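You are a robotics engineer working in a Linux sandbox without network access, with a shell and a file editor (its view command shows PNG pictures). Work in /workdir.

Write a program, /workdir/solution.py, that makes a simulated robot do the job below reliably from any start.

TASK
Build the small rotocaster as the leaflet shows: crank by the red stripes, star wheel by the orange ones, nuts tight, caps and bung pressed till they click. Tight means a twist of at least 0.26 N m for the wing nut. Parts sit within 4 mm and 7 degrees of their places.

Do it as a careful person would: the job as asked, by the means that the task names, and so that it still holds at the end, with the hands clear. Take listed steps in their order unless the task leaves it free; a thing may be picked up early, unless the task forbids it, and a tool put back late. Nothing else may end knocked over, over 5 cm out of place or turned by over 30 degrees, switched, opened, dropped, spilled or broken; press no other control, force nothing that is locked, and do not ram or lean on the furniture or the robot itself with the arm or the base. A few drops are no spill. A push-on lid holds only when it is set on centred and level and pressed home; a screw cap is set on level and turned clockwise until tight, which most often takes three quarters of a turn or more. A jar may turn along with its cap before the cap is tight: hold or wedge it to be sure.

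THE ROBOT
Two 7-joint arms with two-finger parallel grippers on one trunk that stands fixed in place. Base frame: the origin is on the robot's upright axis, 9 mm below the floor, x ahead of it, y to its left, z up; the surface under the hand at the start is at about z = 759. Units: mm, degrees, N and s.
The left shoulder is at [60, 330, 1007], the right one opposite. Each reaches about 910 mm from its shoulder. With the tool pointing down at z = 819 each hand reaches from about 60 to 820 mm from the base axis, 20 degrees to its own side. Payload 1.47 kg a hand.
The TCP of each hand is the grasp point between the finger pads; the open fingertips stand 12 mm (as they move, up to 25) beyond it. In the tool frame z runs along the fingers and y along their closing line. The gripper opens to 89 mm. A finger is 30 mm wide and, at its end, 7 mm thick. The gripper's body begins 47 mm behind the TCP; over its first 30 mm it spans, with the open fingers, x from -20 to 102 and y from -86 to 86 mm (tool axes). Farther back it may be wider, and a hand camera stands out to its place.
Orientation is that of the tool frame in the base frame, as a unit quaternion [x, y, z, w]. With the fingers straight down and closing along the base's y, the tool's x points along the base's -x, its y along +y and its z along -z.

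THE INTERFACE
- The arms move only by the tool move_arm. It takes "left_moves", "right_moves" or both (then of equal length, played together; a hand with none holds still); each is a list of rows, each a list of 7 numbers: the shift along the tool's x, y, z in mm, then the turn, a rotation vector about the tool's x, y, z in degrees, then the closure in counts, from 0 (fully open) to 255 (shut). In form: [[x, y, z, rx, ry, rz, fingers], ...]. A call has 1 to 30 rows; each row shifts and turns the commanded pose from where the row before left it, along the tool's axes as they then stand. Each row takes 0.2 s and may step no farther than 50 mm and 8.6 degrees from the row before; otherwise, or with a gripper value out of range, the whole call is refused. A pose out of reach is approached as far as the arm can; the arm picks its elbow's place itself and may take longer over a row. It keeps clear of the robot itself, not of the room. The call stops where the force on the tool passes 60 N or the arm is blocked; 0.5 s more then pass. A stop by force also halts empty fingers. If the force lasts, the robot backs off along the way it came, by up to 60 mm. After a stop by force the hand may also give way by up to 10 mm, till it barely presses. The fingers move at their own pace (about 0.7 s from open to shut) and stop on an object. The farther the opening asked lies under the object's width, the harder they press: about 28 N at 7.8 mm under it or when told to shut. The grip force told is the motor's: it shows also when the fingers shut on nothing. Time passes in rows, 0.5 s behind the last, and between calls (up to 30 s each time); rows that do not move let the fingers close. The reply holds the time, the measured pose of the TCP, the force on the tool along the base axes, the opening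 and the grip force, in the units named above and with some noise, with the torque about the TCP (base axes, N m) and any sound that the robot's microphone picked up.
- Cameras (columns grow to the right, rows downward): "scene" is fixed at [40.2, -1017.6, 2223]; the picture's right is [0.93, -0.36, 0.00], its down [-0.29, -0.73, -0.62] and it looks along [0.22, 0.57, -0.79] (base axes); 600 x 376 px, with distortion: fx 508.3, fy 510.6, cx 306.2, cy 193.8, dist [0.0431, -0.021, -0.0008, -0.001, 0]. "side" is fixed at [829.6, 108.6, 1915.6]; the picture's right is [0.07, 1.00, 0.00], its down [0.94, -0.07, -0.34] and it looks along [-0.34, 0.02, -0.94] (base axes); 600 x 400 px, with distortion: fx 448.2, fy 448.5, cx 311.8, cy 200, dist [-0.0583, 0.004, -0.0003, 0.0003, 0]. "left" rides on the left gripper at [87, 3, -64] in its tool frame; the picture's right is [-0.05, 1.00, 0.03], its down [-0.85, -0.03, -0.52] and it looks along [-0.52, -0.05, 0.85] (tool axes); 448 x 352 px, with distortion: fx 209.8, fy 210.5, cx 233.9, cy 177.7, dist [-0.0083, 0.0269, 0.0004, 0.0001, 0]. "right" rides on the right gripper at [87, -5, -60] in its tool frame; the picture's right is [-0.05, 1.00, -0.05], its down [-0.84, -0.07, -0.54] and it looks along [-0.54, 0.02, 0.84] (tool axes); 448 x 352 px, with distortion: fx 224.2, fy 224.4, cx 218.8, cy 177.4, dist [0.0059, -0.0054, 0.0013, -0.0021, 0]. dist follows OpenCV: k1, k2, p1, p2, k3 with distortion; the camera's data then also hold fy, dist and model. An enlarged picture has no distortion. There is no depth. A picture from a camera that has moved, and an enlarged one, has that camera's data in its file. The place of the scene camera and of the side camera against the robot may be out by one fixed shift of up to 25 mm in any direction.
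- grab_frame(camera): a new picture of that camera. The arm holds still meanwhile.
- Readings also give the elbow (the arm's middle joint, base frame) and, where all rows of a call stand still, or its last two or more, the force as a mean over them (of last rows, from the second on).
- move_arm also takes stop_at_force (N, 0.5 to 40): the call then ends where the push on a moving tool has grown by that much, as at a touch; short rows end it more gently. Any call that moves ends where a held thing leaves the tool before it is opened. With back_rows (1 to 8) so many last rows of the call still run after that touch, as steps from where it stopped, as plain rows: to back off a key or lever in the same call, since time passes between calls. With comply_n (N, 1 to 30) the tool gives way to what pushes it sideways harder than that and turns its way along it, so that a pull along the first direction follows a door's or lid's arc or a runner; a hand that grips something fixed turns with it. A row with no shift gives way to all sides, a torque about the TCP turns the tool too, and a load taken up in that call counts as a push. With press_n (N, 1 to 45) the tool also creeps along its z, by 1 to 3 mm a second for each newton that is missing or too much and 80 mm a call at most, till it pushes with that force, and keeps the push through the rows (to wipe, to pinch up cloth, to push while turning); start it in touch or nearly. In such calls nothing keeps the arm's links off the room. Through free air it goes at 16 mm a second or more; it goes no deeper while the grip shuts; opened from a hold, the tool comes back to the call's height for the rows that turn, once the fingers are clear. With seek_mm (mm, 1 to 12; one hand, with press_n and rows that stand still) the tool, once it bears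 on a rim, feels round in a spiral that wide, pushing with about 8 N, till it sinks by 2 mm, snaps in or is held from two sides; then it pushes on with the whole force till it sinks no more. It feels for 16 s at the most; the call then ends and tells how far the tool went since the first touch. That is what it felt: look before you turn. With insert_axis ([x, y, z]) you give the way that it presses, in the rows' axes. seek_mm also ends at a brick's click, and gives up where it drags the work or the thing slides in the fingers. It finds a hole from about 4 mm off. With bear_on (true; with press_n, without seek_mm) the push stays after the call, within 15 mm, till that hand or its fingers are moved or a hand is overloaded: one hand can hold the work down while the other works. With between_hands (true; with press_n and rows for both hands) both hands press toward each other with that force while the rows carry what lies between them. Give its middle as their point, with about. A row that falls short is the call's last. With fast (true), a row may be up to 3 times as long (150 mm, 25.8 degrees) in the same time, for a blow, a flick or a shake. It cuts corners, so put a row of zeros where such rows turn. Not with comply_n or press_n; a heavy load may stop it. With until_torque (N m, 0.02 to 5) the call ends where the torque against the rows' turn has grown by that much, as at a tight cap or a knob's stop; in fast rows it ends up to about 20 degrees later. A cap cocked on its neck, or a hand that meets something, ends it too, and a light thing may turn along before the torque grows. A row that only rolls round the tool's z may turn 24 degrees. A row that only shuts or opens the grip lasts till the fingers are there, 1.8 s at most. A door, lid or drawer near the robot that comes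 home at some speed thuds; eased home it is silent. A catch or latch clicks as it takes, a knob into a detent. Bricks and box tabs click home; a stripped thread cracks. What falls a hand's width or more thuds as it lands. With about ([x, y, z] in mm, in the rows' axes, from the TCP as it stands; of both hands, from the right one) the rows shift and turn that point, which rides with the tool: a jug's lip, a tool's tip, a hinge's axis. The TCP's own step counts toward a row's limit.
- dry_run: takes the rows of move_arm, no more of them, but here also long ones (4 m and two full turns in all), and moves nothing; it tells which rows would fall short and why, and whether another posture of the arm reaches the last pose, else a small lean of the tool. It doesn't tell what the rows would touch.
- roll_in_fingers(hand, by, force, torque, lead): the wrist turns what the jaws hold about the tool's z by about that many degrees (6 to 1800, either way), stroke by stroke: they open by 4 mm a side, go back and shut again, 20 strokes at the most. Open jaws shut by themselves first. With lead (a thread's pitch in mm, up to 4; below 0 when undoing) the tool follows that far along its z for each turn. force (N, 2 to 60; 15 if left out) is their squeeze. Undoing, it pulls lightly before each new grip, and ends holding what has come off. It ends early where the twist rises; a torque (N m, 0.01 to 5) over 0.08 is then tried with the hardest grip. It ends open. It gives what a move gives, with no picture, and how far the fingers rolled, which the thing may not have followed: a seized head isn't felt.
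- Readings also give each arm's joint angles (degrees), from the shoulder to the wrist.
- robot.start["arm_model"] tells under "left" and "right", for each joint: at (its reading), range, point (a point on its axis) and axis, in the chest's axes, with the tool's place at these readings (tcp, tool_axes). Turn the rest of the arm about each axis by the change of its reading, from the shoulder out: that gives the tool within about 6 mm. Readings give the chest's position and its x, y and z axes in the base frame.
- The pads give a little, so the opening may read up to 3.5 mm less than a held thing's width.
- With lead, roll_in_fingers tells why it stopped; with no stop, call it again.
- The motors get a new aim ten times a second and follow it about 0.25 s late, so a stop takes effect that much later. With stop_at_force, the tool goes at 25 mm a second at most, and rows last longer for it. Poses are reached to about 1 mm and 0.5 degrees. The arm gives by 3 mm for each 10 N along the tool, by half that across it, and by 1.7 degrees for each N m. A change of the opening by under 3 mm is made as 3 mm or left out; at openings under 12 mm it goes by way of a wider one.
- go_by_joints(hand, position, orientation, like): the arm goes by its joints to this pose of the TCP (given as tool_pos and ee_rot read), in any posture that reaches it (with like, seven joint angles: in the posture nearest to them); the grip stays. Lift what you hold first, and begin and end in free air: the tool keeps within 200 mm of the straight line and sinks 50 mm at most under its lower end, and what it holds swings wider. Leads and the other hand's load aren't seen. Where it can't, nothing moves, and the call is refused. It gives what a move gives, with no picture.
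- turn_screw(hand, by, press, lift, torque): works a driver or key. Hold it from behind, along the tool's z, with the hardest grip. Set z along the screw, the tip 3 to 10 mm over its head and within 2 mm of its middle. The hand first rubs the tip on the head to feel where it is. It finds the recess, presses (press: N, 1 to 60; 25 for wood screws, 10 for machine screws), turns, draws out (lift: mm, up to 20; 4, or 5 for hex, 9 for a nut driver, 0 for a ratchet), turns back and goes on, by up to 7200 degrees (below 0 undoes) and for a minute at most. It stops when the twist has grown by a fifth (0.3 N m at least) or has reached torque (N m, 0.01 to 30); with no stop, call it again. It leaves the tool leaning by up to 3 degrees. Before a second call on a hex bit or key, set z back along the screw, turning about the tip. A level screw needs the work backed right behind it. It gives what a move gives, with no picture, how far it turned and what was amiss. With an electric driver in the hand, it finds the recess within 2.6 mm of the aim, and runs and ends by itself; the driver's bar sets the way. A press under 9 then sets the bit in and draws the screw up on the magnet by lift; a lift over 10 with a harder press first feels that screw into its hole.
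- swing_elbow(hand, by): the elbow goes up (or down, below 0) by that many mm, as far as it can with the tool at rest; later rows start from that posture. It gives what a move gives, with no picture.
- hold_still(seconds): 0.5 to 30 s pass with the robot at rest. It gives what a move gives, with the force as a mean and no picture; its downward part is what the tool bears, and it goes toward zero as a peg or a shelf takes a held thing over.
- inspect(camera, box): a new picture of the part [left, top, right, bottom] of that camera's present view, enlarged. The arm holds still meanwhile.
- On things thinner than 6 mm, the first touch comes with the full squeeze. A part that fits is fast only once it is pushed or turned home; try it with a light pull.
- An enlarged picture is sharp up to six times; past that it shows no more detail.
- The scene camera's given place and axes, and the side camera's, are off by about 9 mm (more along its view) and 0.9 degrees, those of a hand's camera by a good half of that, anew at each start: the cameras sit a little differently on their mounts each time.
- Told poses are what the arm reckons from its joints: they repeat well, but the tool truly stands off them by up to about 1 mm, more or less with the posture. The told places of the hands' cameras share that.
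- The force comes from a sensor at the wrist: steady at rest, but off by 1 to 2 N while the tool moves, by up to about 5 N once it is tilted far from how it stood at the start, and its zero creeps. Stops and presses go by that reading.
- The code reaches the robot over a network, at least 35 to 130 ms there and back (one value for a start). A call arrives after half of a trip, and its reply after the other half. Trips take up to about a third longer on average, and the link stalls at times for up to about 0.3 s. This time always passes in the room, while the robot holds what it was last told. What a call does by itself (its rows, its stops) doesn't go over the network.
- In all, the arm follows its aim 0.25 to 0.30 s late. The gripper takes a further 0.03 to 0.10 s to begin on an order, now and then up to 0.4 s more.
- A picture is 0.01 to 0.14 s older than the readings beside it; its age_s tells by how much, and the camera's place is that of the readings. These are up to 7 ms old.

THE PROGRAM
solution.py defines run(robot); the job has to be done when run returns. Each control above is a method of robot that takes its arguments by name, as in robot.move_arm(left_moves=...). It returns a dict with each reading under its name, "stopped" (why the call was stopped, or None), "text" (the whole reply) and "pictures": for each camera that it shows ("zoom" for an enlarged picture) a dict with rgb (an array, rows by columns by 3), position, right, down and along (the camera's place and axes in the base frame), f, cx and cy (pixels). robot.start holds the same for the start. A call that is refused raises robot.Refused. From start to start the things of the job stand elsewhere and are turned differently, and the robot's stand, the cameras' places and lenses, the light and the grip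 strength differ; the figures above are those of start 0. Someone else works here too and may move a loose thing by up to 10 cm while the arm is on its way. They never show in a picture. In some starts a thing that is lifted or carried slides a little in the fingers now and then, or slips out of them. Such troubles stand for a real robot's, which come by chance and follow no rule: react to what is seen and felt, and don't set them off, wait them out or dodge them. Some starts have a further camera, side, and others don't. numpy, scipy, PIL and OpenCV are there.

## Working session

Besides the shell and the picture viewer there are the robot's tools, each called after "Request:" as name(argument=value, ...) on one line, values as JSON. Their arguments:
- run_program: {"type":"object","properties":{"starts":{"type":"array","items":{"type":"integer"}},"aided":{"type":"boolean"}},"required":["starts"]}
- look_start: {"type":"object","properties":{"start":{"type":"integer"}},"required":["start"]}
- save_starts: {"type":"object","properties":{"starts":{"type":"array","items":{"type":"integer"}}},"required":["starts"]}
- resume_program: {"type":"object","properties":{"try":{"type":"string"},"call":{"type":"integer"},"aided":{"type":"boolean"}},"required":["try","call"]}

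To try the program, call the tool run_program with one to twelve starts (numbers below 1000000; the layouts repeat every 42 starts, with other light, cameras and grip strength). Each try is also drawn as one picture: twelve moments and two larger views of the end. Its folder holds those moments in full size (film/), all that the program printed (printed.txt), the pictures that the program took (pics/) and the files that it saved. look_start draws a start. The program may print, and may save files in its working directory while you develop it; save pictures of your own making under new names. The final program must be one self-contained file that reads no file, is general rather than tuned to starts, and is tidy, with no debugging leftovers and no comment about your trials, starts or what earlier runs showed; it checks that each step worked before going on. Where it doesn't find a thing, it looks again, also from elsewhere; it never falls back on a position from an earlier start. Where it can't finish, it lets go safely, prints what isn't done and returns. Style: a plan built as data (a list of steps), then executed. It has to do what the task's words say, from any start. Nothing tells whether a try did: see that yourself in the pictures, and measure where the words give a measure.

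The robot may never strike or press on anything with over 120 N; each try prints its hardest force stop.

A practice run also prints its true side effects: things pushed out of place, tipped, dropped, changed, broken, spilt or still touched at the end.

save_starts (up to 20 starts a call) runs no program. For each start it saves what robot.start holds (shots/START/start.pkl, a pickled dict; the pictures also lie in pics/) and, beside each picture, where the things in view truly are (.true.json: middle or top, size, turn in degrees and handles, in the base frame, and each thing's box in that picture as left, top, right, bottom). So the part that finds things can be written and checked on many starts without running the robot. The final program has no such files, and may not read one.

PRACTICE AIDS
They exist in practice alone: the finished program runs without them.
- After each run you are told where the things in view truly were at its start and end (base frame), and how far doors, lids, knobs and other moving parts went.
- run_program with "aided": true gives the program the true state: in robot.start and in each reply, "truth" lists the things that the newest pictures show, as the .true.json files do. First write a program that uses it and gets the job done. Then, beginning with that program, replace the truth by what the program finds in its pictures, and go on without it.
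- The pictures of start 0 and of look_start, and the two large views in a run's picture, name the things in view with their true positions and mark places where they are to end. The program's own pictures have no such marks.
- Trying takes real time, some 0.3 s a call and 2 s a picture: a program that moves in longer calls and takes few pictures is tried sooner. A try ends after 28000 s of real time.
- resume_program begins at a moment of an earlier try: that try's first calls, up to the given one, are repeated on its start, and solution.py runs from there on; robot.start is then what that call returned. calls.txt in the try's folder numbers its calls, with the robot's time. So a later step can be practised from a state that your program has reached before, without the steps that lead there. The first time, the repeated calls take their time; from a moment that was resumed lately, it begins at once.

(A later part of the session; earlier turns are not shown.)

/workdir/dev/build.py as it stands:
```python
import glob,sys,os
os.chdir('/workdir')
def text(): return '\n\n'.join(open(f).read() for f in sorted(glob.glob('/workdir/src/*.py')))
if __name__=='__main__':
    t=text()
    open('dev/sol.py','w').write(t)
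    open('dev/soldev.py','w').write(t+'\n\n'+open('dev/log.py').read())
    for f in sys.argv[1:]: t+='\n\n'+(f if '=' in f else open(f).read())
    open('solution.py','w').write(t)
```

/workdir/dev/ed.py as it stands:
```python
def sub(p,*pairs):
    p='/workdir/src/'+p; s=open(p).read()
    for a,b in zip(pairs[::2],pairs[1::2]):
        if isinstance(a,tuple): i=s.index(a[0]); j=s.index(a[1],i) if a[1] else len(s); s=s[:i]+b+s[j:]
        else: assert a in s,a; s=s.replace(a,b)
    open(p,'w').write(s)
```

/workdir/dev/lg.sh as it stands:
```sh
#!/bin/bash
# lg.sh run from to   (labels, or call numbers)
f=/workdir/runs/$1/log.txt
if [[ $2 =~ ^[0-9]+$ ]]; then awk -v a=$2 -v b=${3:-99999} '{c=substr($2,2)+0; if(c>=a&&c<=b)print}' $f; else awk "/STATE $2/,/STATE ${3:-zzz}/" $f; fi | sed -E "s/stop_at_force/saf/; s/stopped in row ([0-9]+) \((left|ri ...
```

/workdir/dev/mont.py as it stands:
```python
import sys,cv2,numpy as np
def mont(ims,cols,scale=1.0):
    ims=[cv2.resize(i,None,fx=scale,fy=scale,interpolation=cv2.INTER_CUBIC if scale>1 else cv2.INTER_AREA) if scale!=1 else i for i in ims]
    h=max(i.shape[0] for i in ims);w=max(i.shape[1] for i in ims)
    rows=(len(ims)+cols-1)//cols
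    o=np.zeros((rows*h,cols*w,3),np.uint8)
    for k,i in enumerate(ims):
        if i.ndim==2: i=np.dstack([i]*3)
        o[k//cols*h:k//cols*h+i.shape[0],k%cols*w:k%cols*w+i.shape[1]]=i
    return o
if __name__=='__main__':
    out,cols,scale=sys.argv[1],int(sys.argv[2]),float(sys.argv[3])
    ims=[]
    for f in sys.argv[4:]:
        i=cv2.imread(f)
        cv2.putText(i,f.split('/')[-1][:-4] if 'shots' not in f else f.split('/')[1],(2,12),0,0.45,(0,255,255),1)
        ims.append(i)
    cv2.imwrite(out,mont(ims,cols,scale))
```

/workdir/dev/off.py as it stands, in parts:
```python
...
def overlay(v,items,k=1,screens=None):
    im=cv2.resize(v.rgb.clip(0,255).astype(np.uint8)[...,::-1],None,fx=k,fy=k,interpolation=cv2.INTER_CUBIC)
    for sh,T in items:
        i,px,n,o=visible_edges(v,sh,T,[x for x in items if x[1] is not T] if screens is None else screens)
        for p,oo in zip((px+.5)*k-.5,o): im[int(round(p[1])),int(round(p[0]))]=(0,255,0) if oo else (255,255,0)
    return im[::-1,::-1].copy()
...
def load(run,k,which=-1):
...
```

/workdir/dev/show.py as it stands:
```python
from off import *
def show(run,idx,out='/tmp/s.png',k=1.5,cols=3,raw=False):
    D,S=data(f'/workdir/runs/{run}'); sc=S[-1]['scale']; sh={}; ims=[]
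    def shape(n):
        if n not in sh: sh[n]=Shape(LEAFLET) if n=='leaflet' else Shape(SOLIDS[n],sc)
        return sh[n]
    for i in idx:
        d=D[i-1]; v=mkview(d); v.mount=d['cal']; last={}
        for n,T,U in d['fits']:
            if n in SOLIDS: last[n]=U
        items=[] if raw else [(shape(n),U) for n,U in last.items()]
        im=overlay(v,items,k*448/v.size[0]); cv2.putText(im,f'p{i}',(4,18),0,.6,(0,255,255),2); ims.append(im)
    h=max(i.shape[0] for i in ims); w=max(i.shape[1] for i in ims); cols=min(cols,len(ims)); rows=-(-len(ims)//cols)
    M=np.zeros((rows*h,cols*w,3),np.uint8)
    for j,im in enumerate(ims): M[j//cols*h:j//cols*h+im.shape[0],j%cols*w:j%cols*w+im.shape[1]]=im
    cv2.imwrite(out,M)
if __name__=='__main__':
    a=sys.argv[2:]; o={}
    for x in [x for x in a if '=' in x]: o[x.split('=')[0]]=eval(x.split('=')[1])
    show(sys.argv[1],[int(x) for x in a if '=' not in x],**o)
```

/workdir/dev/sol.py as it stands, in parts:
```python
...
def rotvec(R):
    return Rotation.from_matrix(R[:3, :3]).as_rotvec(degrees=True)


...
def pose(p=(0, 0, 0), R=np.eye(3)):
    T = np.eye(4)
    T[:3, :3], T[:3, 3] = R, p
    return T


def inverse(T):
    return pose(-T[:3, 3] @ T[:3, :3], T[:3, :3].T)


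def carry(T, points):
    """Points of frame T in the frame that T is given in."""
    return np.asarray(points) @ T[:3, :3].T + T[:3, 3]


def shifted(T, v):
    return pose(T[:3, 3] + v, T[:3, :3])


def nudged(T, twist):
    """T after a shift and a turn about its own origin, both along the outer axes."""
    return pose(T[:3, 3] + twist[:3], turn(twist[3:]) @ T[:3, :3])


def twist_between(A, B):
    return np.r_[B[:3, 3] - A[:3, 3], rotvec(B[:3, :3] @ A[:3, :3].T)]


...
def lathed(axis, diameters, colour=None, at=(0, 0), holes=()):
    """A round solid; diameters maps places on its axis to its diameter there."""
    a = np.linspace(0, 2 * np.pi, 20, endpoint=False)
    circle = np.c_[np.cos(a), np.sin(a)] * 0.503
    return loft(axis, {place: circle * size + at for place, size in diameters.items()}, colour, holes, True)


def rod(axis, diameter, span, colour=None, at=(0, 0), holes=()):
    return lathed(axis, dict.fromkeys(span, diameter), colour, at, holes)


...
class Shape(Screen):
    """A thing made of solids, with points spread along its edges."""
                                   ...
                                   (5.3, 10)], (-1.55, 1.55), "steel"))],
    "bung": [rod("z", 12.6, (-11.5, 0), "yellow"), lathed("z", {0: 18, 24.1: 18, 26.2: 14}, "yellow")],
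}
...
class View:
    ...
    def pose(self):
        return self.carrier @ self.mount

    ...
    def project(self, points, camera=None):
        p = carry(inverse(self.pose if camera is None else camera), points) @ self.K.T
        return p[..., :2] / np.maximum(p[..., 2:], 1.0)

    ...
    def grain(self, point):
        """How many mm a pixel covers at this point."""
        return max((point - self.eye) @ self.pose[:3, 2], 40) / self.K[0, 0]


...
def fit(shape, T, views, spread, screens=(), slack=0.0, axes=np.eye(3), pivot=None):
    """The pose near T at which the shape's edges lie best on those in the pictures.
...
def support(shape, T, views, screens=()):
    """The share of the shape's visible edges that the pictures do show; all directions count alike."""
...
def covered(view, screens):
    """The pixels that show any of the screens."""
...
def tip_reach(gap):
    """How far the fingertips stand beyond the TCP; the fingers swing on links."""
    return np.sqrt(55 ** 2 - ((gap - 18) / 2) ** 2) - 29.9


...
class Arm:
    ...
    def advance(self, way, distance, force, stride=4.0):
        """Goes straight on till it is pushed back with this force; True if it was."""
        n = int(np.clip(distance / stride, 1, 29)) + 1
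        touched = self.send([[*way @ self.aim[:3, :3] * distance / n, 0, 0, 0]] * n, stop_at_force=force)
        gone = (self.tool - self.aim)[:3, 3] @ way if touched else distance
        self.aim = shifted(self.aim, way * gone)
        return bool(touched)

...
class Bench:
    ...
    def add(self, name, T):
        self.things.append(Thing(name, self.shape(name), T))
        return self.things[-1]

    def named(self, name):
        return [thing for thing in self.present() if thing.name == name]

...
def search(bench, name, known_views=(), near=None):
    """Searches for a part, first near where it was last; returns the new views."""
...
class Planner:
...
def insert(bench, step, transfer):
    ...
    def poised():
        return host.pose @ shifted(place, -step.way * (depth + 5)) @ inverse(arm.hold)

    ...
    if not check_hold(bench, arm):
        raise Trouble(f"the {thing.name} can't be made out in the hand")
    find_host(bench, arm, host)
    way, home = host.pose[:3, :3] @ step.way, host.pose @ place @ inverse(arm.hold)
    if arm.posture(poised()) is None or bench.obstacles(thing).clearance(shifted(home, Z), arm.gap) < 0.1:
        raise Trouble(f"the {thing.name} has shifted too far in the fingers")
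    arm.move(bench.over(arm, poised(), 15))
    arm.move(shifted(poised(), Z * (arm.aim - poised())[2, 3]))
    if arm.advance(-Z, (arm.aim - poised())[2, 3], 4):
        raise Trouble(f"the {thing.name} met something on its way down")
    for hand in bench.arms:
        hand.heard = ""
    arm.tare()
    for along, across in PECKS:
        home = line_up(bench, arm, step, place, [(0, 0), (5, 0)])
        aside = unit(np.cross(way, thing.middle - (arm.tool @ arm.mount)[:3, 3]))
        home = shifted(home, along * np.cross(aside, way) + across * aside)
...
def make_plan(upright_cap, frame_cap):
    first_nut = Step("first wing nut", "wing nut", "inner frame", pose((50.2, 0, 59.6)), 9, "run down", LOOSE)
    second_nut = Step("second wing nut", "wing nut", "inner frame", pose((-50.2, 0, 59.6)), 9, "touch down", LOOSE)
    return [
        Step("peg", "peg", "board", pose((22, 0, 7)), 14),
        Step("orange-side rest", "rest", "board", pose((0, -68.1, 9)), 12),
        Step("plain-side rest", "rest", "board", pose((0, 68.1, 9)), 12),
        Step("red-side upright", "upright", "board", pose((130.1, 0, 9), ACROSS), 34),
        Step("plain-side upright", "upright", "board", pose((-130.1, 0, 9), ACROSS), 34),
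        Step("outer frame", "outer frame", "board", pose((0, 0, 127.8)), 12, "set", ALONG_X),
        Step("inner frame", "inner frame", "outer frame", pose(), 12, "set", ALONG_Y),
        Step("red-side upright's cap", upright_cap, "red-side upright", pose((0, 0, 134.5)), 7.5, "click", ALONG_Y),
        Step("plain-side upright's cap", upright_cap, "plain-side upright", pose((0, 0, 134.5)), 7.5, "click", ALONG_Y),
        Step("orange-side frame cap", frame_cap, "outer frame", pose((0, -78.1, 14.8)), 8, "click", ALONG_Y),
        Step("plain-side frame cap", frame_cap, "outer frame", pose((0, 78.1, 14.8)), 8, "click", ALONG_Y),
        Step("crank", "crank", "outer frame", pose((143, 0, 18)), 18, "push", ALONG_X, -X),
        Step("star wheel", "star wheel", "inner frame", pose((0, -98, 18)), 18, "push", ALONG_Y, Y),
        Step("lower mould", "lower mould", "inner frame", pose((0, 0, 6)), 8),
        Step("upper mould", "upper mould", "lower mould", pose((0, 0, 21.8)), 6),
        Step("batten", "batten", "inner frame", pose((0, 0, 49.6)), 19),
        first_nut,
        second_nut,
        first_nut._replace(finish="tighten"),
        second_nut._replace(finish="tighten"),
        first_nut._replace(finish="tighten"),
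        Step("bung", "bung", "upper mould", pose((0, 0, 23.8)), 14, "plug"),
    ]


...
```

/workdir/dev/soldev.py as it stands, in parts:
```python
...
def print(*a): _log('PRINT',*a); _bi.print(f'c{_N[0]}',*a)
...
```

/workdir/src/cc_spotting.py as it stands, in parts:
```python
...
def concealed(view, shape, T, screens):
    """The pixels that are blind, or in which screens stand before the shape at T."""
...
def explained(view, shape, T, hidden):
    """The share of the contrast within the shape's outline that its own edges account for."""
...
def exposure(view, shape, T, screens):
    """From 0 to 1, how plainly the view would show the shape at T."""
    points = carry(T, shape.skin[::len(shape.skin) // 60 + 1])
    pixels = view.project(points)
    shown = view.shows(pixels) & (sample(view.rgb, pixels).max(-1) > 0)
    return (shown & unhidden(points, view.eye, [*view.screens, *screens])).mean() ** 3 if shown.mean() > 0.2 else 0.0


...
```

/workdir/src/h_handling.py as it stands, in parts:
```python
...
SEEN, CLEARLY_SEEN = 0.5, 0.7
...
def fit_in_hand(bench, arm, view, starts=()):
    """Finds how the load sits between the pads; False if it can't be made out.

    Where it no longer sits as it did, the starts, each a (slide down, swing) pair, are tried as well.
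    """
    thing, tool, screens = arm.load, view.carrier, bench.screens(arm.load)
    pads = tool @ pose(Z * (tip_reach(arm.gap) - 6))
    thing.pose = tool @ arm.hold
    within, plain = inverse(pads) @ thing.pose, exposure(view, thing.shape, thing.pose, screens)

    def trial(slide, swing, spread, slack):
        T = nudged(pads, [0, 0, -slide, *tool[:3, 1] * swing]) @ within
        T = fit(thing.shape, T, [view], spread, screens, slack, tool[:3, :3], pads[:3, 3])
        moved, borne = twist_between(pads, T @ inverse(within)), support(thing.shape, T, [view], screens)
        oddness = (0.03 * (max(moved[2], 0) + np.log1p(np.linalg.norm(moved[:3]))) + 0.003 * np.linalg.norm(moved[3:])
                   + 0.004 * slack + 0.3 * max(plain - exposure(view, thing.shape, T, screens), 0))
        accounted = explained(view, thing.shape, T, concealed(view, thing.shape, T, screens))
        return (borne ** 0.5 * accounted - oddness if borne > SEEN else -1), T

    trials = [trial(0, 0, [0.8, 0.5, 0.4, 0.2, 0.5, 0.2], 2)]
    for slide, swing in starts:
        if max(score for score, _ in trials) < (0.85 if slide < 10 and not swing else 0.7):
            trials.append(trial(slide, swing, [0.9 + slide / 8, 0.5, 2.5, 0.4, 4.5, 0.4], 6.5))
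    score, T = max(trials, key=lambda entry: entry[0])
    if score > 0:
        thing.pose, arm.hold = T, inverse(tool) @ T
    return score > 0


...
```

```bash
cd /workdir; grep -h "   hand " runs/02[4-8]*/log.txt /dev/null -H | python3 -c "
import sys,re
for l in sys.stdin:
    m=re.search(r'runs/(\S+)/log.txt:\[\d+s c\d+ p(\d+)\] +hand ([a-z ]+) \[([^\]]*)\] \[([^\]]*)\] sup (\S+)',l)
    a=[float(x) for x in m.group(4).split()]; r=[float(x) for x in m.group(5).split()]
    if max(map(abs,a))>3 or max(map(abs,r))>5: print(m.group(1).replace('_start',':')[1:],m.group(2),m.group(3),a[0],a[2],r[1],m.group(6),end=' | ')
"
```

```text
24:1 69 inner frame -2.3 7.5 6.6 0.87 | 24:1 138 upper mould -0.3 5.9 -1.1 0.91 | 25:2 84 blue cap -3.2 3.0 -2.7 0.75 | 25:2 103 crank -0.4 1.1 -5.5 0.83 | 25:2 116 star wheel 3.4 14.8 -2.5 0.51 | 26:10 46 upright 0.8 3.6 4.7 0.86 | 26:3 134 black cap 0.5 0.4 6.9 0.89 | 26:3 210 crank -0.8 3.6 8.4 0.81 | 26:3 212 crank -1.3 -4.2 -21.1 0.55 | 26:3 220 crank -0.7 5.3 6.5 0.71 | 26:3 222 crank 1.0 -0.6 10.8 0.6 | 26:6 49 upright -1.9 5.0 -1.3 0.83 | 26:7 38 rest -1.1 3.2 -1.0 0.93 | 26:7 64 upright -8.2 20.4 -2.4 0.69 | 26:8 94 black cap 1.1 -0.1 10.6 0.79 | 26:9 136 black cap -0.4 0.2 -5.9 0.88 | 27:11 124 upper mould -0.0 6.5 0.6 0.9 | 27:15 94 blue cap -0.5 0.3 -6.3 0.93 | 27:15 168 bung -0.6 2.1 -6.8 0.62 | 27:18 95 black cap 1.7 1.1 11.7 0.81 | 27:19 58 outer frame 0.6 3.9 -3.2 0.72 | 27:19 166 bung -1.3 -0.0 -13.6 0.62 | 28:16 70 upright -4.9 24.4 -5.9 0.74 | 28:16 189 bung -3.3 7.3 -28.1 0.61 | 28:18 156 bung -0.9 4.6 -26.4 0.62 | 28:5 103 black cap -0.1 0.1 -5.6 0.88 | 28:5 172 bung -2.4 0.5 -12.8 0.68 | 28:5 174 bung 0.6 3.1 7.5 0.63 | 
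```

```bash
cd /workdir/dev; cat > hands.py <<'EOF'
from off import *
import re
def cases(pattern,runs):
    for r in sorted(glob.glob(f'/workdir/runs/{runs}')):
        first=False
        for l in open(r+'/log.txt'):
            if ' take ' in l: first=True
            m=re.search(r' p(\d+)\] +hand ([a-z ]+) \[',l)
            if m and first:
                first=False
                if re.search(pattern,m.group(2)): yield int(r[-20:].split('/')[-1][:3]),int(r.split('start')[1]),int(m.group(1))
def setup(r,k,p):
    b,V=load(r,k,'peg'); v=V[p-1]; d=v.d; a=v.arm
    n,T,U=d['fits'][0]; b.things=[]
    for nm,P in d['things']: b.add(nm,P)
    th=min(b.named(n),key=lambda t:np.linalg.norm((t.pose-T)[:3,3]))
    a.reading=dict(a.reading); a.reading[a.side+'_finger_gap']=d['gap']; a.load=th; a.hold=d['hold']
    return b,a,v,th
def trials(b,arm,view,starts):
    thing, tool, screens = arm.load, view.carrier, b.screens(arm.load)
    pads = tool @ pose(Z * (tip_reach(arm.gap) - 6)); thing.pose = tool @ arm.hold
    within, plain = inverse(pads) @ thing.pose, exposure(view, thing.shape, thing.pose, screens)
    def trial(slide, swing, spread, slack):
        T = nudged(pads, [0, 0, -slide, *tool[:3, 1] * swing]) @ within
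        T = fit(thing.shape, T, [view], spread, screens, slack, tool[:3, :3], pads[:3, 3])
        moved, borne = twist_between(pads, T @ inverse(within)), support(thing.shape, T, [view], screens)
        oddness = (0.03 * (max(moved[2], 0) + np.log1p(np.linalg.norm(moved[:3]))) + 0.003 * np.linalg.norm(moved[3:])
                   + 0.004 * slack + 0.3 * max(plain - exposure(view, thing.shape, T, screens), 0))
        return borne, explained(view, thing.shape, T, concealed(view, thing.shape, T, screens)), oddness, moved[2], moved[3:]@tool[:3,1], T
    return [trial(0, 0, [0.8, 0.5, 0.4, 0.2, 0.5, 0.2], 2)]+[trial(s, w, [0.9 + s / 8, 0.5, 2.5, 0.4, 4.5, 0.4], 6.5) for s,w in starts]
if __name__=='__main__':
    C=list(cases('bung','02[78]*')) if sys.argv[1]=='b' else [(24,1,69),(24,1,138),(25,2,116),(26,6,49),(26,7,64),(27,11,124),(27,19,58),(28,16,70),(26,8,94),(27,18,95),(26,3,210)]
    ims=[]
    for r,k,p in C:
        b,a,v,th=setup(r,k,p); R=trials(b,a,v,itertools.product(range(0,30,5),(0,-12,12,-25,25)))
        f=lambda t:'b%.2f a%.2f o%.2f z%.0f r%.0f'%t[:5]
        best=max(R,key=lambda t:t[0]**.5*t[1]-t[2] if t[0]>.5 else -1); b2=max(R,key=lambda t:t[0]-t[2])
        print(r,k,th.name,f(R[0]),'|',f(best) if best is not R[0] else '=','|',f(b2) if b2 is not R[0] else '=')
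        ims.append(overlay(v,[(th.shape,R[0][-1])],340/v.size[0]))
    if sys.argv[1]=='b': cv2.imwrite('/tmp/s.png',np.vstack([np.hstack([i[:260] for i in ims[j:j+4]]) for j in (0,4)]))
EOF
(python3 hands.py b > /tmp/a.txt 2>&1 & python3 hands.py s > /tmp/b.txt 2>&1; wait); cat /tmp/a.txt /tmp/b.txt | sed 's/0\././g'; sed -n 150,160p ../src/cc_spotting.py
```

```text
27 11 bung b.84 a.61 o.04 z-0 r-0 | = | =
27 13 bung b.89 a.91 o.03 z0 r-0 | = | =
27 15 bung b.79 a.52 o.04 z-0 r0 | b.62 a.78 o.09 z-2 r-7 | =
27 19 bung b.80 a.57 o.07 z-0 r0 | b.62 a.84 o.09 z-0 r-14 | b.82 a.57 o.09 z-1 r1
28 1 bung b.80 a.78 o.01 z-0 r0 | = | =
28 12 bung b.74 a.81 o.03 z-0 r-0 | = | =
28 14 bung b.77 a.67 o.07 z1 r0 | = | =
28 16 bung b.78 a.58 o.03 z-0 r0 | b.61 a.90 o.18 z-9 r-28 | b.85 a.63 o.05 z-0 r1
28 16 bung b.67 a.74 o.07 z0 r-0 | b.75 a.78 o.11 z1 r0 | b.76 a.76 o.11 z1 r0
28 18 bung b.79 a.56 o.02 z-1 r-0 | b.62 a.85 o.17 z-6 r-26 | b.82 a.57 o.04 z-1 r-0
28 18 bung b.77 a.66 o.04 z0 r-0 | = | =
28 3 bung b.77 a.67 o.02 z-0 r-0 | = | =
28 5 bung b.78 a.43 o.02 z-0 r-0 | b.68 a.87 o.08 z-1 r-13 | =
24 1 inner frame b.51 a.45 o.02 z-0 r1 | b.87 a.68 o.09 z-3 r7 | b.87 a.68 o.09 z-3 r7
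24 1 upper mould b.45 a.34 o.08 z-0 r-0 | b.91 a.91 o.09 z-6 r-1 | b.91 a.91 o.09 z-6 r-1
25 2 star wheel b.40 a.49 o.05 z1 r-0 | b.51 a.50 o.12 z-14 r-2 | b.51 a.49 o.11 z-12 r2
26 6 upright b.69 a.96 o.03 z0 r-1 | b.81 a.94 o.06 z-1 r-2 | b.81 a.94 o.06 z-1 r-2
26 7 upright b.80 a.69 o.05 z0 r0 | b.72 a.87 o.14 z-20 r-3 | =
27 11 upper mould b.51 a.24 o.01 z-0 r0 | b.90 a.91 o.09 z-6 r1 | b.90 a.91 o.09 z-6 r1
27 19 outer frame b.85 a.74 o.03 z0 r-0 | b.72 a.86 o.07 z-2 r-3 | =
28 16 upright b.70 a.78 o.04 z0 r0 | = | b.78 a.71 o.06 z-1 r5
26 8 black cap b.77 a.78 o.03 z0 r-1 | b.79 a.96 o.14 z2 r11 | b.79 a.78 o.05 z0 r-2
27 18 black cap b.77 a.80 o.03 z-1 r-1 | b.85 a.93 o.07 z-0 r3 | b.85 a.93 o.07 z-0 r3
26 3 crank b.56 a.67 o.03 z0 r0 | b.81 a.86 o.08 z-1 r8 | b.81 a.86 o.08 z-1 r8
    level = turn(X * 180) if up[2] < -0.99 else turn(unit(np.cross(up, Z)) * angle(up, Z))
    folds = sum(angle(R @ up, up) < 1 for R in symmetry)
    return [turn(Z * yaw) @ level for yaw in np.arange(0, 360 / folds if folds < 12 else 1, step)]


def explained(view, shape, T, hidden):
    """The share of the contrast within the shape's outline that its own edges account for."""
    pixels = visible_edges(view, shape, T)[1]
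    rows, columns = np.nonzero(covered(view, [(shape, T)]) & ~hidden)
    if not len(rows) or not len(pixels):
        return 0.0
```

```bash
cd /workdir/dev; for x in "026_start7 64" "028_start16 70" "027_start19 58" "026_start8 94"; do set -- $x; awk -v p="p$2]" '$3==p{f=1} f' ../runs/$1/log.txt | grep -E "   hand |SHORT|CHECK|PRINT" | head -5 | sed -E 's/^\[[0-9]+s //; s/ +/ /g' | paste -sd' '; done;  python3 show.py 026_start7 64 k=1 "out='/tmp/a.png'" && python3 show.py 028_start16 70 72 k=1 "out='/tmp/b.png'" && python3 -c "
import cv2,numpy as np
a=np.hstack([cv2.imread('/tmp/a.png'),cv2.imread('/tmp/b.png')]); b=cv2.imread('/tmp/s.png')[:,:a.shape[1]]
cv2.imwrite('/tmp/s.png',np.vstack([a,b]))"
```

```text
c307 p64] hand upright [-8.2 0.3 20.4] [ 0. -2.4 -0.1] sup 0.69 c331 p69] hand upright [-0.7 0.4 0.2] [-0.1 0.1 0.1] sup 0.79 c336 p71] hand upright [ 1.2 -0.4 -0.1] [-0. -0. -0.] sup 0.8 c339 p71] SHORT 1.39 c342 p72] hand upright [ 1.6 -0.2 -0.1] [ 0.3 0.4 -0.1] sup 0.74
c232 p70] hand upright [-4.9 -0.2 24.4] [ 0.1 -5.9 -0. ] sup 0.74 c237 p72] hand upright [0.2 0. 0. ] [-0. 0. -0.] sup 0.72 c240 p72] SHORT 3.33 c243 p73] hand upright [-0.3 0.4 -0.1] [-0.1 -0.3 -0. ] sup 0.63 c247 p74] CHECK [ 1.2 0.5 -0.2 0.8 -0.1 1.3]
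c237 p58] hand outer frame [ 0.6 -1.2 3.9] [-0.1 -3.2 -0.6] sup 0.72 c242 p60] hand outer frame [-0.5 0.1 -0.1] [ 0. 0.4 -0.1] sup 0.75 c248 p60] SHORT -0.29 c251 p61] hand outer frame [-0. -0. -0.1] [-0.1 -0.2 -0. ] sup 0.77 c255 p62] CHECK [-0.3 -0. 0.6 -0.2 -0.1 -0. ]
c454 p94] hand black cap [ 1.1 -0.5 -0.1] [ 0.1 10.6 0. ] sup 0.79 c462 p95] PRINT plain-side frame cap: the black cap isn't where it was c477 p99] PRINT plain-side frame cap: the black cap isn't where it was c486 p102] PRINT plain-side frame cap: no black cap lies so that it can be taken c549 p123] hand black cap [-1. 0.1 0.9] [ 0. -0.5 -0. ] sup 0.89
```

View /tmp/s.png

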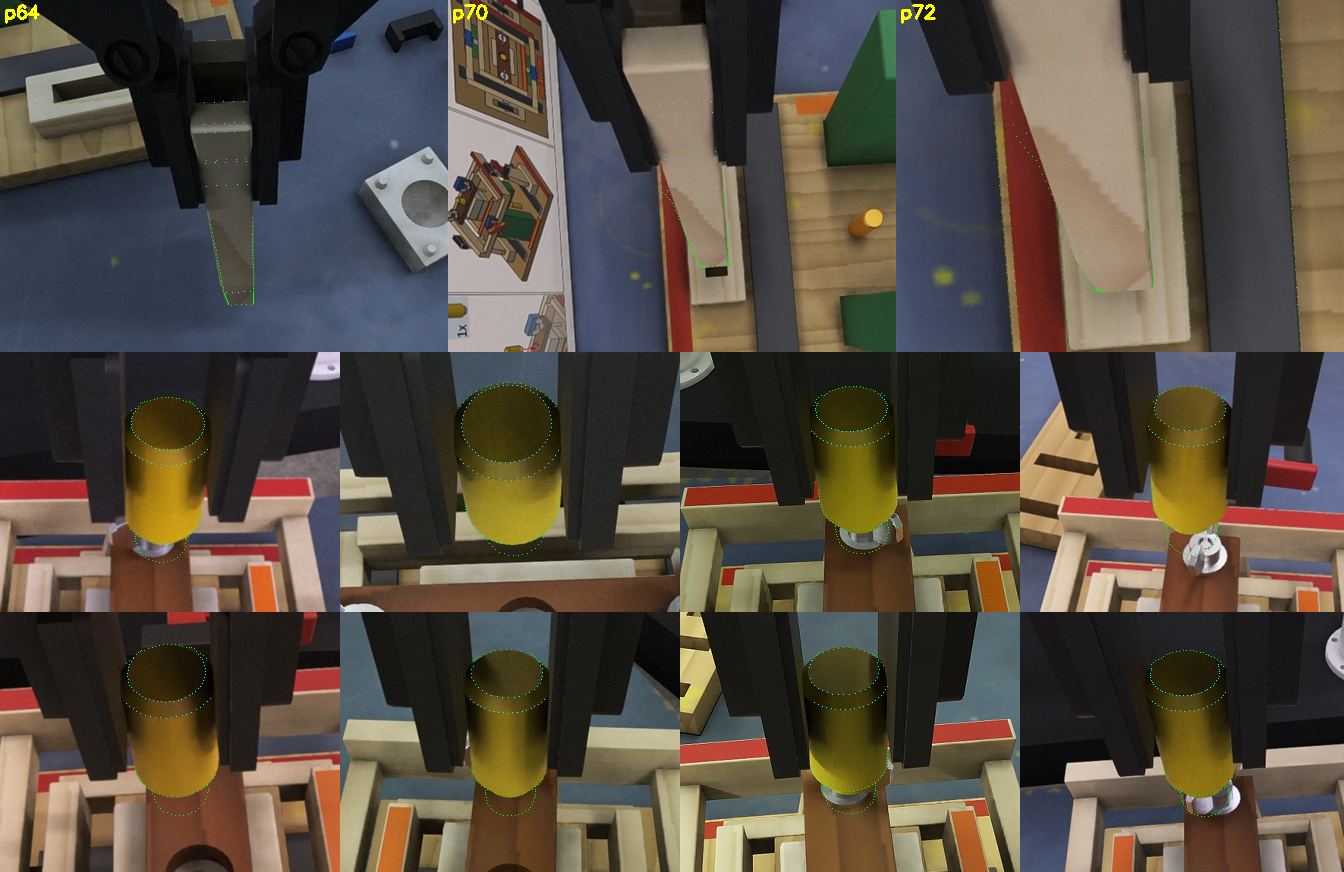

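```bash
cd /workdir/dev; cat > t.py <<'EOF'
from off import *
ims=[]
for r,k,ps in((28,18,(161,162,163,168)),(28,16,(196,197,198,200))):
    b,V=load(r,k,'peg')
    for p in ps:
        v=V[p-1]; U=[f for f in v.d['fits'] if f[0]=='bung'][-1][2]; c=carry(U,Z*8); px=v.project(c); h=28/v.grain(c)
        M=np.array([[1,0,h-px[0]],[0,1,h-px[1]]])*130/h
        ims.append(cv2.warpAffine(v.rgb.clip(0,255).astype(np.uint8)[...,::-1],M,(260,260),flags=cv2.INTER_CUBIC)[::-1,::-1])
cv2.imwrite('/tmp/s.png',np.vstack([np.hstack(ims[:4]),np.hstack(ims[4:])]))
EOF
python3 t.py; grep -n -A3 '"batten": \[\|"upper mould": \[\|IN_RACK =' ../src/b_parts.py | cut -c1-170 | head -14
```

```text
58:    "upper mould": [box(69.8, 53.8, (0, 21.8), "white",
59-                        holes=[rod("z", 13, (14, 21.8)), rod("z", 34.8, (0, 14))])],
60:    "batten": [box(128, 32, (0, 10), "brown",
61-                   holes=[rod("z", 20.8, (0, 10)), *mirrored("x", rod("z", 7, (0, 10), at=(50.2, 0)))])],
62-    "wing nut": [
63-        rod("z", 19.4, (0, 2.2), "steel", holes=[rod("z", 6.7, (0, 2.2))]),
--
72:IN_RACK = [("upright", pose((x, 0, 8), turn(Z * 90))) for x in (30, 90)] + [("bung", pose((-90, 0, 28)))]
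73-SOLIDS["full rack"] = SOLIDS["rack"] + [solid.moved(T) for name, T in IN_RACK for solid in SOLIDS[name]]
74-RACK_PLACES = IN_RACK + [("star wheel", pose((-31, 0, 39.7)))]
75-SOLIDS["leaflet"] = [prism("y", [(0, 0), (4, 0), (139, 290), (135, 290)], (-207, 207), "paper"),
```

View /tmp/s.png

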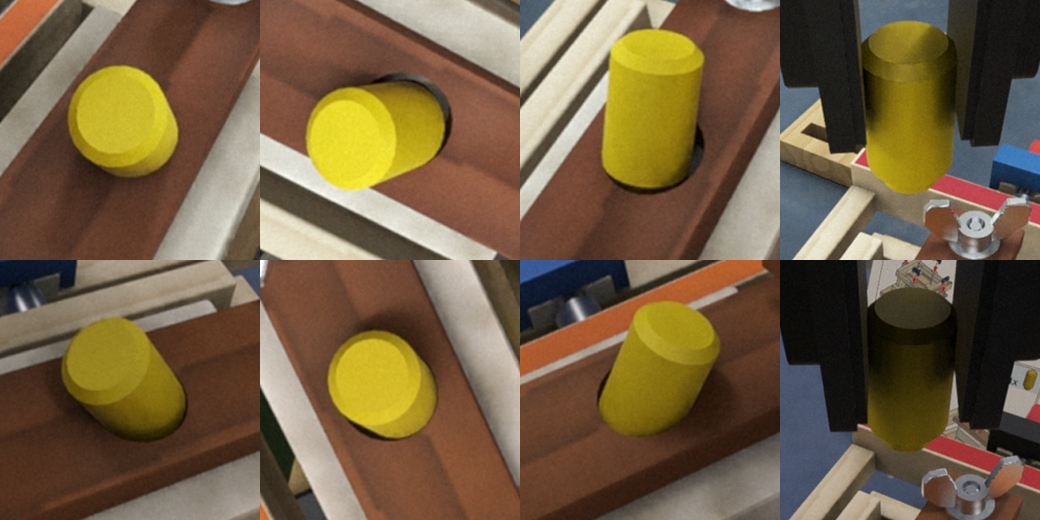

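```bash
cd /workdir/dev; cat > t.py <<'EOF'
from hands import *
S=[]
for r,k,p in [(28,18,168),(28,16,200),(28,18,170),(28,16,202),(28,18,156),(28,16,189),(27,13,161)]:
    b,a,v,th=setup(r,k,p); T=v.d['fits'][0][2 if p in(168,200,170,202,161) else 1]; S.append((b.scale,v,T))
for body in (0,-1):
  for L in (5,6.5,8,9.5,11):
    row=[]
    for d in (6,8,10,12):
        so=[lathed("z",{-L:d,body:12.6},"yellow"),lathed("z",{body:18,24.1:18,26.2:14},"yellow")]; s=[]
        for sc,v,T in S:
            sh=Shape(so,sc); U=fit(sh,T,[v],[1,1,1,1,2,1],[],2); s.append(support(sh,U,[v],[]))
        row.append('%.2f/%.2f'%(np.mean(s[:4]),np.mean(s[4:])))
    print(body,L,*row)
EOF
python3 t.py
```

```text
0 5 0.92/0.91 0.91/0.91 0.86/0.91 0.93/0.92
0 6.5 0.89/0.91 0.88/0.91 0.88/0.90 0.82/0.87
0 8 0.88/0.90 0.85/0.88 0.83/0.87 0.79/0.86
0 9.5 0.84/0.89 0.81/0.88 0.81/0.87 0.78/0.86
0 11 0.83/0.88 0.81/0.86 0.80/0.84 0.79/0.85
-1 5 0.89/0.89 0.89/0.89 0.83/0.89 0.84/0.91
-1 6.5 0.89/0.90 0.81/0.90 0.88/0.91 0.88/0.87
-1 8 0.80/0.89 0.86/0.91 0.85/0.88 0.78/0.86
-1 9.5 0.86/0.90 0.81/0.88 0.76/0.84 0.76/0.85
-1 11 0.81/0.89 0.80/0.85 0.79/0.87 0.74/0.87
```

```bash
cd /workdir/dev; cp sol.py solold.py; cat > e.py <<'EOF'
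from ed import sub
sub('b_parts.py','rod("z", 12.6, (-11.5, 0), "yellow")','rod("z", 12.4, (-5, 0), "yellow")')
sub('i_plan.py','pose((0, 0, 23.8)), 14,','pose((0, 0, 23.8)), 11,')
sub('cc_spotting.py','''def explained(view, shape, T, hidden):
    """The share of the contrast within the shape's outline that its own edges account for."""''','''def explained(view, shape, T, hidden, *rivals):
    """The share of the contrast within the shape's outline, here or at rival poses, that its edges account for."""''',
'covered(view, [(shape, T)]) & ~hidden','covered(view, [(shape, U) for U in (T, *rivals)]) & ~hidden')
sub('h_handling.py','concealed(view, thing.shape, T, screens))\n        return (borne','concealed(view, thing.shape, T, screens), thing.pose)\n        return (borne')
EOF
python3 e.py; cd ..; python3 dev/build.py dev/log.py "_LIMIT=12000"; cd dev; cat > t.py <<'EOF'
from hands import *
import solold
def go(fn,r,k,p,up):
    b,a,v,th=setup(r,k,p); T=v.carrier@a.hold; a.hold=inverse(v.carrier)@shifted(T,Z*up)
    ok=fn(b,a,v,itertools.product(range(0,45,5),(0,-12,12,-25,25))); c=carry(T,th.shape.middle)
    return '%4.1f/%2.0f'%(np.linalg.norm(th.middle-c),np.linalg.norm(rotvec(th.pose@inverse(T)))) if ok else '  none '
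if sys.argv[1]=='a':
    for c in [(24,1,69),(24,1,138),(25,2,116),(26,6,49),(26,7,64),(27,11,124),(27,19,58),(28,16,70),(26,8,94),(27,18,95),(26,3,210),(27,15,168),(27,19,166),(28,16,189),(28,18,156),(28,5,172)]:
        print(c,setup(*c)[3].name,go(fit_in_hand,*c,0),end=' | ')
    print()
C=list(cases('.','028_start3'))
for c in C[:8] if sys.argv[1]=='a' else C[8:]:
    print('%-12s'%setup(*c)[3].name,*[go(fn,*c,up) for up in (8,16) for fn in (solold.fit_in_hand,fit_in_hand)],flush=True)
EOF
(timeout 570 python3 t.py a > /tmp/a.txt 2>&1 & timeout 570 python3 t.py b > /tmp/b.txt 2>&1; wait); cat /tmp/a.txt /tmp/b.txt
```

```text
(24, 1, 69) inner frame  7.9/ 7 | (24, 1, 138) upper mould  5.9/ 1 | (25, 2, 116) star wheel 10.5/24 | (26, 6, 49) upright  5.4/ 1 | (26, 7, 64) upright  0.5/ 0 | (27, 11, 124) upper mould  6.5/ 1 | (27, 19, 58) outer frame  0.7/ 0 | (28, 16, 70) upright  0.9/ 0 | (26, 8, 94) black cap  1.2/11 | (27, 18, 95) black cap  0.9/ 1 | (26, 3, 210) crank  3.7/ 8 | (27, 15, 168) bung  0.8/ 0 | (27, 19, 166) bung  0.9/ 0 | (28, 16, 189) bung  0.8/ 0 | (28, 18, 156) bung  0.6/ 0 | (28, 5, 172) bung  0.5/ 0 | 
peg           2.6/18  2.6/18  2.6/18  2.6/18
rest          0.6/ 1  0.6/ 1  0.6/ 1  0.6/ 1
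rest          0.8/ 1  0.8/ 1  0.4/ 1  0.8/ 1
upright       1.3/ 0  5.2/ 2  1.3/ 0  5.0/ 2
upright       0.9/ 0  7.9/ 1  1.1/ 1  3.1/ 1
outer frame   1.2/ 0  1.2/ 0  1.2/ 0  1.2/ 0
inner frame   0.3/ 0  0.3/ 0  0.4/ 0  0.3/ 0
black cap     1.1/ 1  1.1/ 1  1.2/ 0  1.2/ 0
black cap     1.1/ 1  1.1/ 1  0.5/ 1  0.5/ 1
black cap     0.8/ 1  0.7/ 0  0.4/ 1  0.7/ 1
black cap     3.4/ 2  9.4/13  3.3/ 2 18.6/13
blue cap      0.3/ 4  0.3/ 4  0.3/ 4  0.4/ 4
blue cap      1.9/ 1  1.6/ 1  2.0/ 1  2.0/ 1
blue cap      1.6/ 0  1.7/ 0  1.8/ 0  1.8/ 0
crank         0.8/ 2  0.9/ 2  0.7/ 2  2.2/ 1
star wheel    1.1/ 0  0.6/ 0  0.6/ 0  0.6/ 0
lower mould   0.4/ 0  0.4/ 0  0.4/ 0  0.4/ 0
upper mould   0.5/ 0  0.5/ 0  0.5/ 0  0.5/ 0
batten        0.4/ 0  0.4/ 0  0.4/ 0  0.4/ 0
wing nut      0.5/ 1  0.3/ 1  0.5/ 1 16.2/ 0
wing nut      0.3/ 0  0.3/ 0  0.3/ 0  0.3/ 0
bung          0.7/ 0  0.7/ 0  0.6/ 0  0.6/ 0
```

```bash
cd /workdir/dev; cat > hands2.py <<'EOF'
from hands import *
ST=list(itertools.product(range(0,35,5),(0,-12,12,-25,25)))
TRUE={(24,1,69),(24,1,138),(27,11,124),(26,3,210)}
def go(r,k,p,up):
    b,a,v,th=setup(r,k,p); T=v.carrier@a.hold; a.hold=inverse(v.carrier)@shifted(T,Z*up)
    if (r,k,p) in TRUE: T=v.d['fits'][0][2]
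    sc=b.screens(th); out=[]
    for bo,own,odd,z,rr,U in trials(b,a,v,ST):
        un=explained(v,th.shape,U,concealed(v,th.shape,U,sc),th.pose)
        out.append((bo,own,un,odd,np.linalg.norm(carry(U,th.shape.vertices)-carry(T,th.shape.vertices),axis=1).max()))
    return (r,k,p,up,th.name),np.array(out)
J=[(*c,0) for c in [*TRUE,(26,7,64),(27,19,58),(28,16,70),(26,8,94),(27,18,95),(27,15,168),(27,19,166),(28,16,189),(28,18,156),(28,5,172),(26,6,49),(26,10,46),(27,15,94),(28,5,103),(26,9,136),(26,7,38),(25,2,103)]]
for run in('028_start3','028_start12'): J+=[(*c,up) for c in cases('.',run) for up in(0,7,15)]
part=int(sys.argv[1]); pickle.dump([go(*j) for j in J[part::2]],open(f'/tmp/h{part}.pkl','wb'))
EOF
(python3 hands2.py 0 > /tmp/a.txt 2>&1 & python3 hands2.py 1 > /tmp/b.txt 2>&1; wait); cat /tmp/a.txt /tmp/b.txt; cat > t.py <<'EOF'
import pickle,numpy as np,itertools
D=pickle.load(open('/tmp/h0.pkl','rb'))+pickle.load(open('/tmp/h1.pkl','rb'))
ST=[(0,0)]+list(itertools.product(range(0,35,5),(0,-12,12,-25,25)))
def run(e,w,f,show=False):
    bad=[[],[]]
    for key,R in D:
        s=np.where(R[:,0]>.5,R[:,0]**e*((1-w)*R[:,1]+w*R[:,2])**f-R[:,3],-1); best=0
        for i,(sl,sw) in enumerate(ST):
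            if s[best]<(.85 if sl<10 and not sw else .7) and s[i]>s[best]: best=i
        if R[best,4]>(5 if key[4] in('outer frame','upright','rest') else 3.2): bad[key[3]>0].append((key[1:],round(R[best,4],1)))
    return bad if show else '%d/%d'%(len(bad[0]),len(bad[1]))
for e,f in((.5,1),(1,1),(1,.5),(.75,.75),(1,.3)): print(e,f,*[run(e,w,f) for w in(0,.3,.5,.7,1)])
print(len(D),str(run(1,.5,.5,True)).replace('np.float64',''))
EOF
python3 t.py
```

```text
0.5 1 8/9 5/6 4/8 4/10 4/18
1 1 5/3 4/5 4/7 4/8 3/13
1 0.5 4/3 4/3 4/5 4/8 4/11
0.75 0.75 5/5 4/6 3/7 3/8 3/14
1 0.3 4/4 4/5 4/6 4/9 4/10
153 [[((16, 70, 0, 'upright'), (11.9)), ((6, 49, 0, 'upright'), (6.9)), ((2, 103, 0, 'crank'), (3.8)), ((10, 46, 0, 'upright'), (9.8))], [((3, 28, 7, 'peg'), (9.0)), ((3, 82, 7, 'black cap'), (6.6)), ((3, 28, 15, 'peg'), (9.2)), ((3, 46, 7, 'upright'), (7.0)), ((3, 82, 15, 'black cap'), (5.0))]]
```

```bash
cd /workdir/dev; cat > e.py <<'EOF'
from ed import sub
sub('h_handling.py',('        accounted = explained(','    trials = [trial(0'),'''        hidden = concealed(view, thing.shape, T, screens)
        accounted = 0.7 * explained(view, thing.shape, T, hidden) + 0.3 * explained(view, thing.shape, T, hidden, thing.pose)
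        return (borne * accounted ** 0.5 - oddness if borne > SEEN else -1), T

''')
EOF
python3 e.py; cd ..; python3 dev/build.py dev/log.py "_LIMIT=12000"; cd dev; cat > t.py <<'EOF'
from hands import *
ims=[]
for c in [(28,16,70),(26,6,49),(26,10,46)]:
    b,a,v,th=setup(*c); T=v.carrier@a.hold; im=overlay(v,[(th.shape,T)],800/v.size[0]); ims.append(im[:620,220:620])
cv2.imwrite('/tmp/s.png',np.hstack(ims))
EOF
python3 t.py; grep -n -A4 'def fork' ../src/b_parts.py;  grep -n -A2 '"upright": \[' ../src/b_parts.py
```

```text
6:def fork(floor, y, colour):
7-    """The two prongs of an open bearing."""
8-    outline = [(4.4, floor), (14, floor), (14, floor + 9), (6.4, floor + 9), (4.4, floor + 7)]
9-    return mirrored("x", prism("y", outline, y, colour))
10-
36:    "upright": [
37-        prism("y", [(-30, 0), (30, 0), (30, 46), (14, 124), (-14, 124), (-30, 46)], (-7.5, 7.5), "pale"),
38-        box(28, 15, (124, 133), "pale"), *fork(133, (-7.5, 7.5), "pale")],
```

View /tmp/s.png

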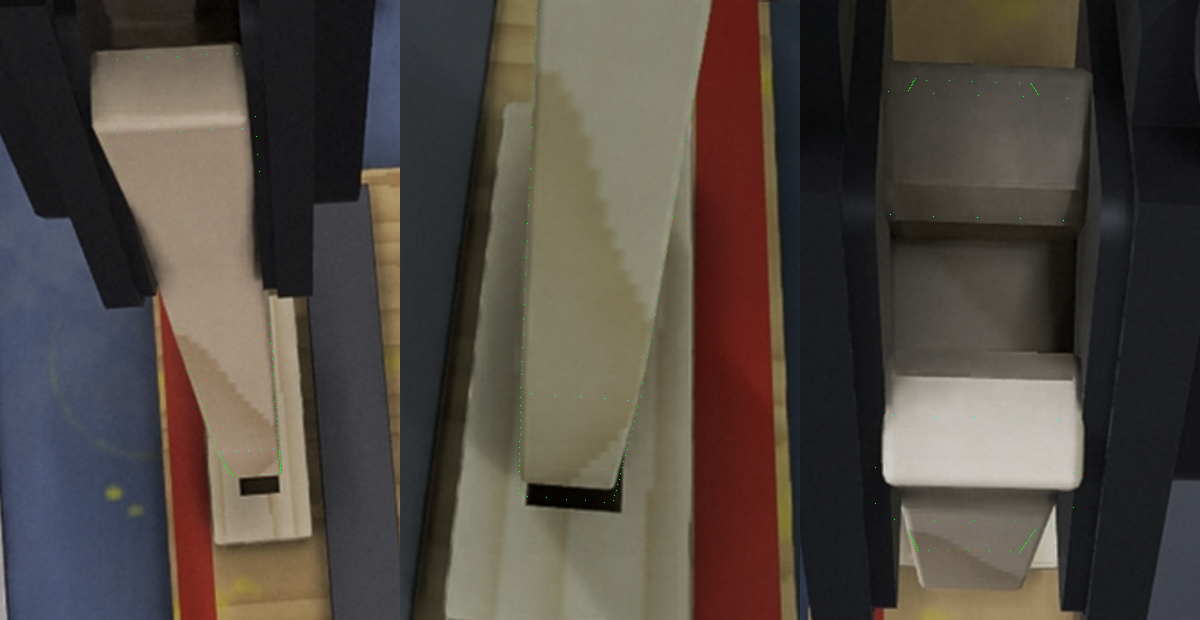

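```bash
cd /workdir/dev; cat > e.py <<'EOF'
from ed import sub
sub('h_handling.py','    if arm.advance(-Z, (arm.aim - poised())[2, 3], 4):','    if all(arm.advance(-Z, (arm.aim - poised())[2, 3], 4) for _ in range(2)):')
EOF
python3 e.py; cd ..; python3 dev/build.py dev/log.py "_LIMIT=12000"; dev/lg.sh 028_start5 360 400 | grep -E "hand |sight|take|TOUCH|cand|PRINT|exam" | cut -c1-150; python3 -m pyflakes dev/sol.py 2>&1 | head
```

```text
[c360 p85] take blue cap left 21.08 [30, 60] w 37.28 [340. -120. 760.]
[c365 p86] sight blue cap [-.1 -.5 .1] [.6 -. 1.1] sup .89
[c372 p86] PRINT plain-side uprights cap: the fingers missed the blue cap
[c374 p86] take blue cap left 22.68 [30, 60] w 37.28 [340. -119. 760.]
[c377 p87] sight blue cap [.9 1.8 -.5] [. -. .] sup .43
[c384 p89] examine blue cap .0 [343.5 -117.9 760.8] [-.16 .98 .08]
[c384 p89] PRINT plain-side uprights cap: the blue cap isnt where it was
[c392 p92] cand blue cap False (0.67, [418, -113, 760]) (0.51, [444, -107, 760]) (0.47, [429, -111, 753])
[c392 p92] take blue cap left 5.2 [0, 0] w 37.28 [427. -111. 760.]
[c398 p93] sight blue cap [.4 .6 -.] [-. . -.3] sup .89
python3.13: No module named pyflakes
```

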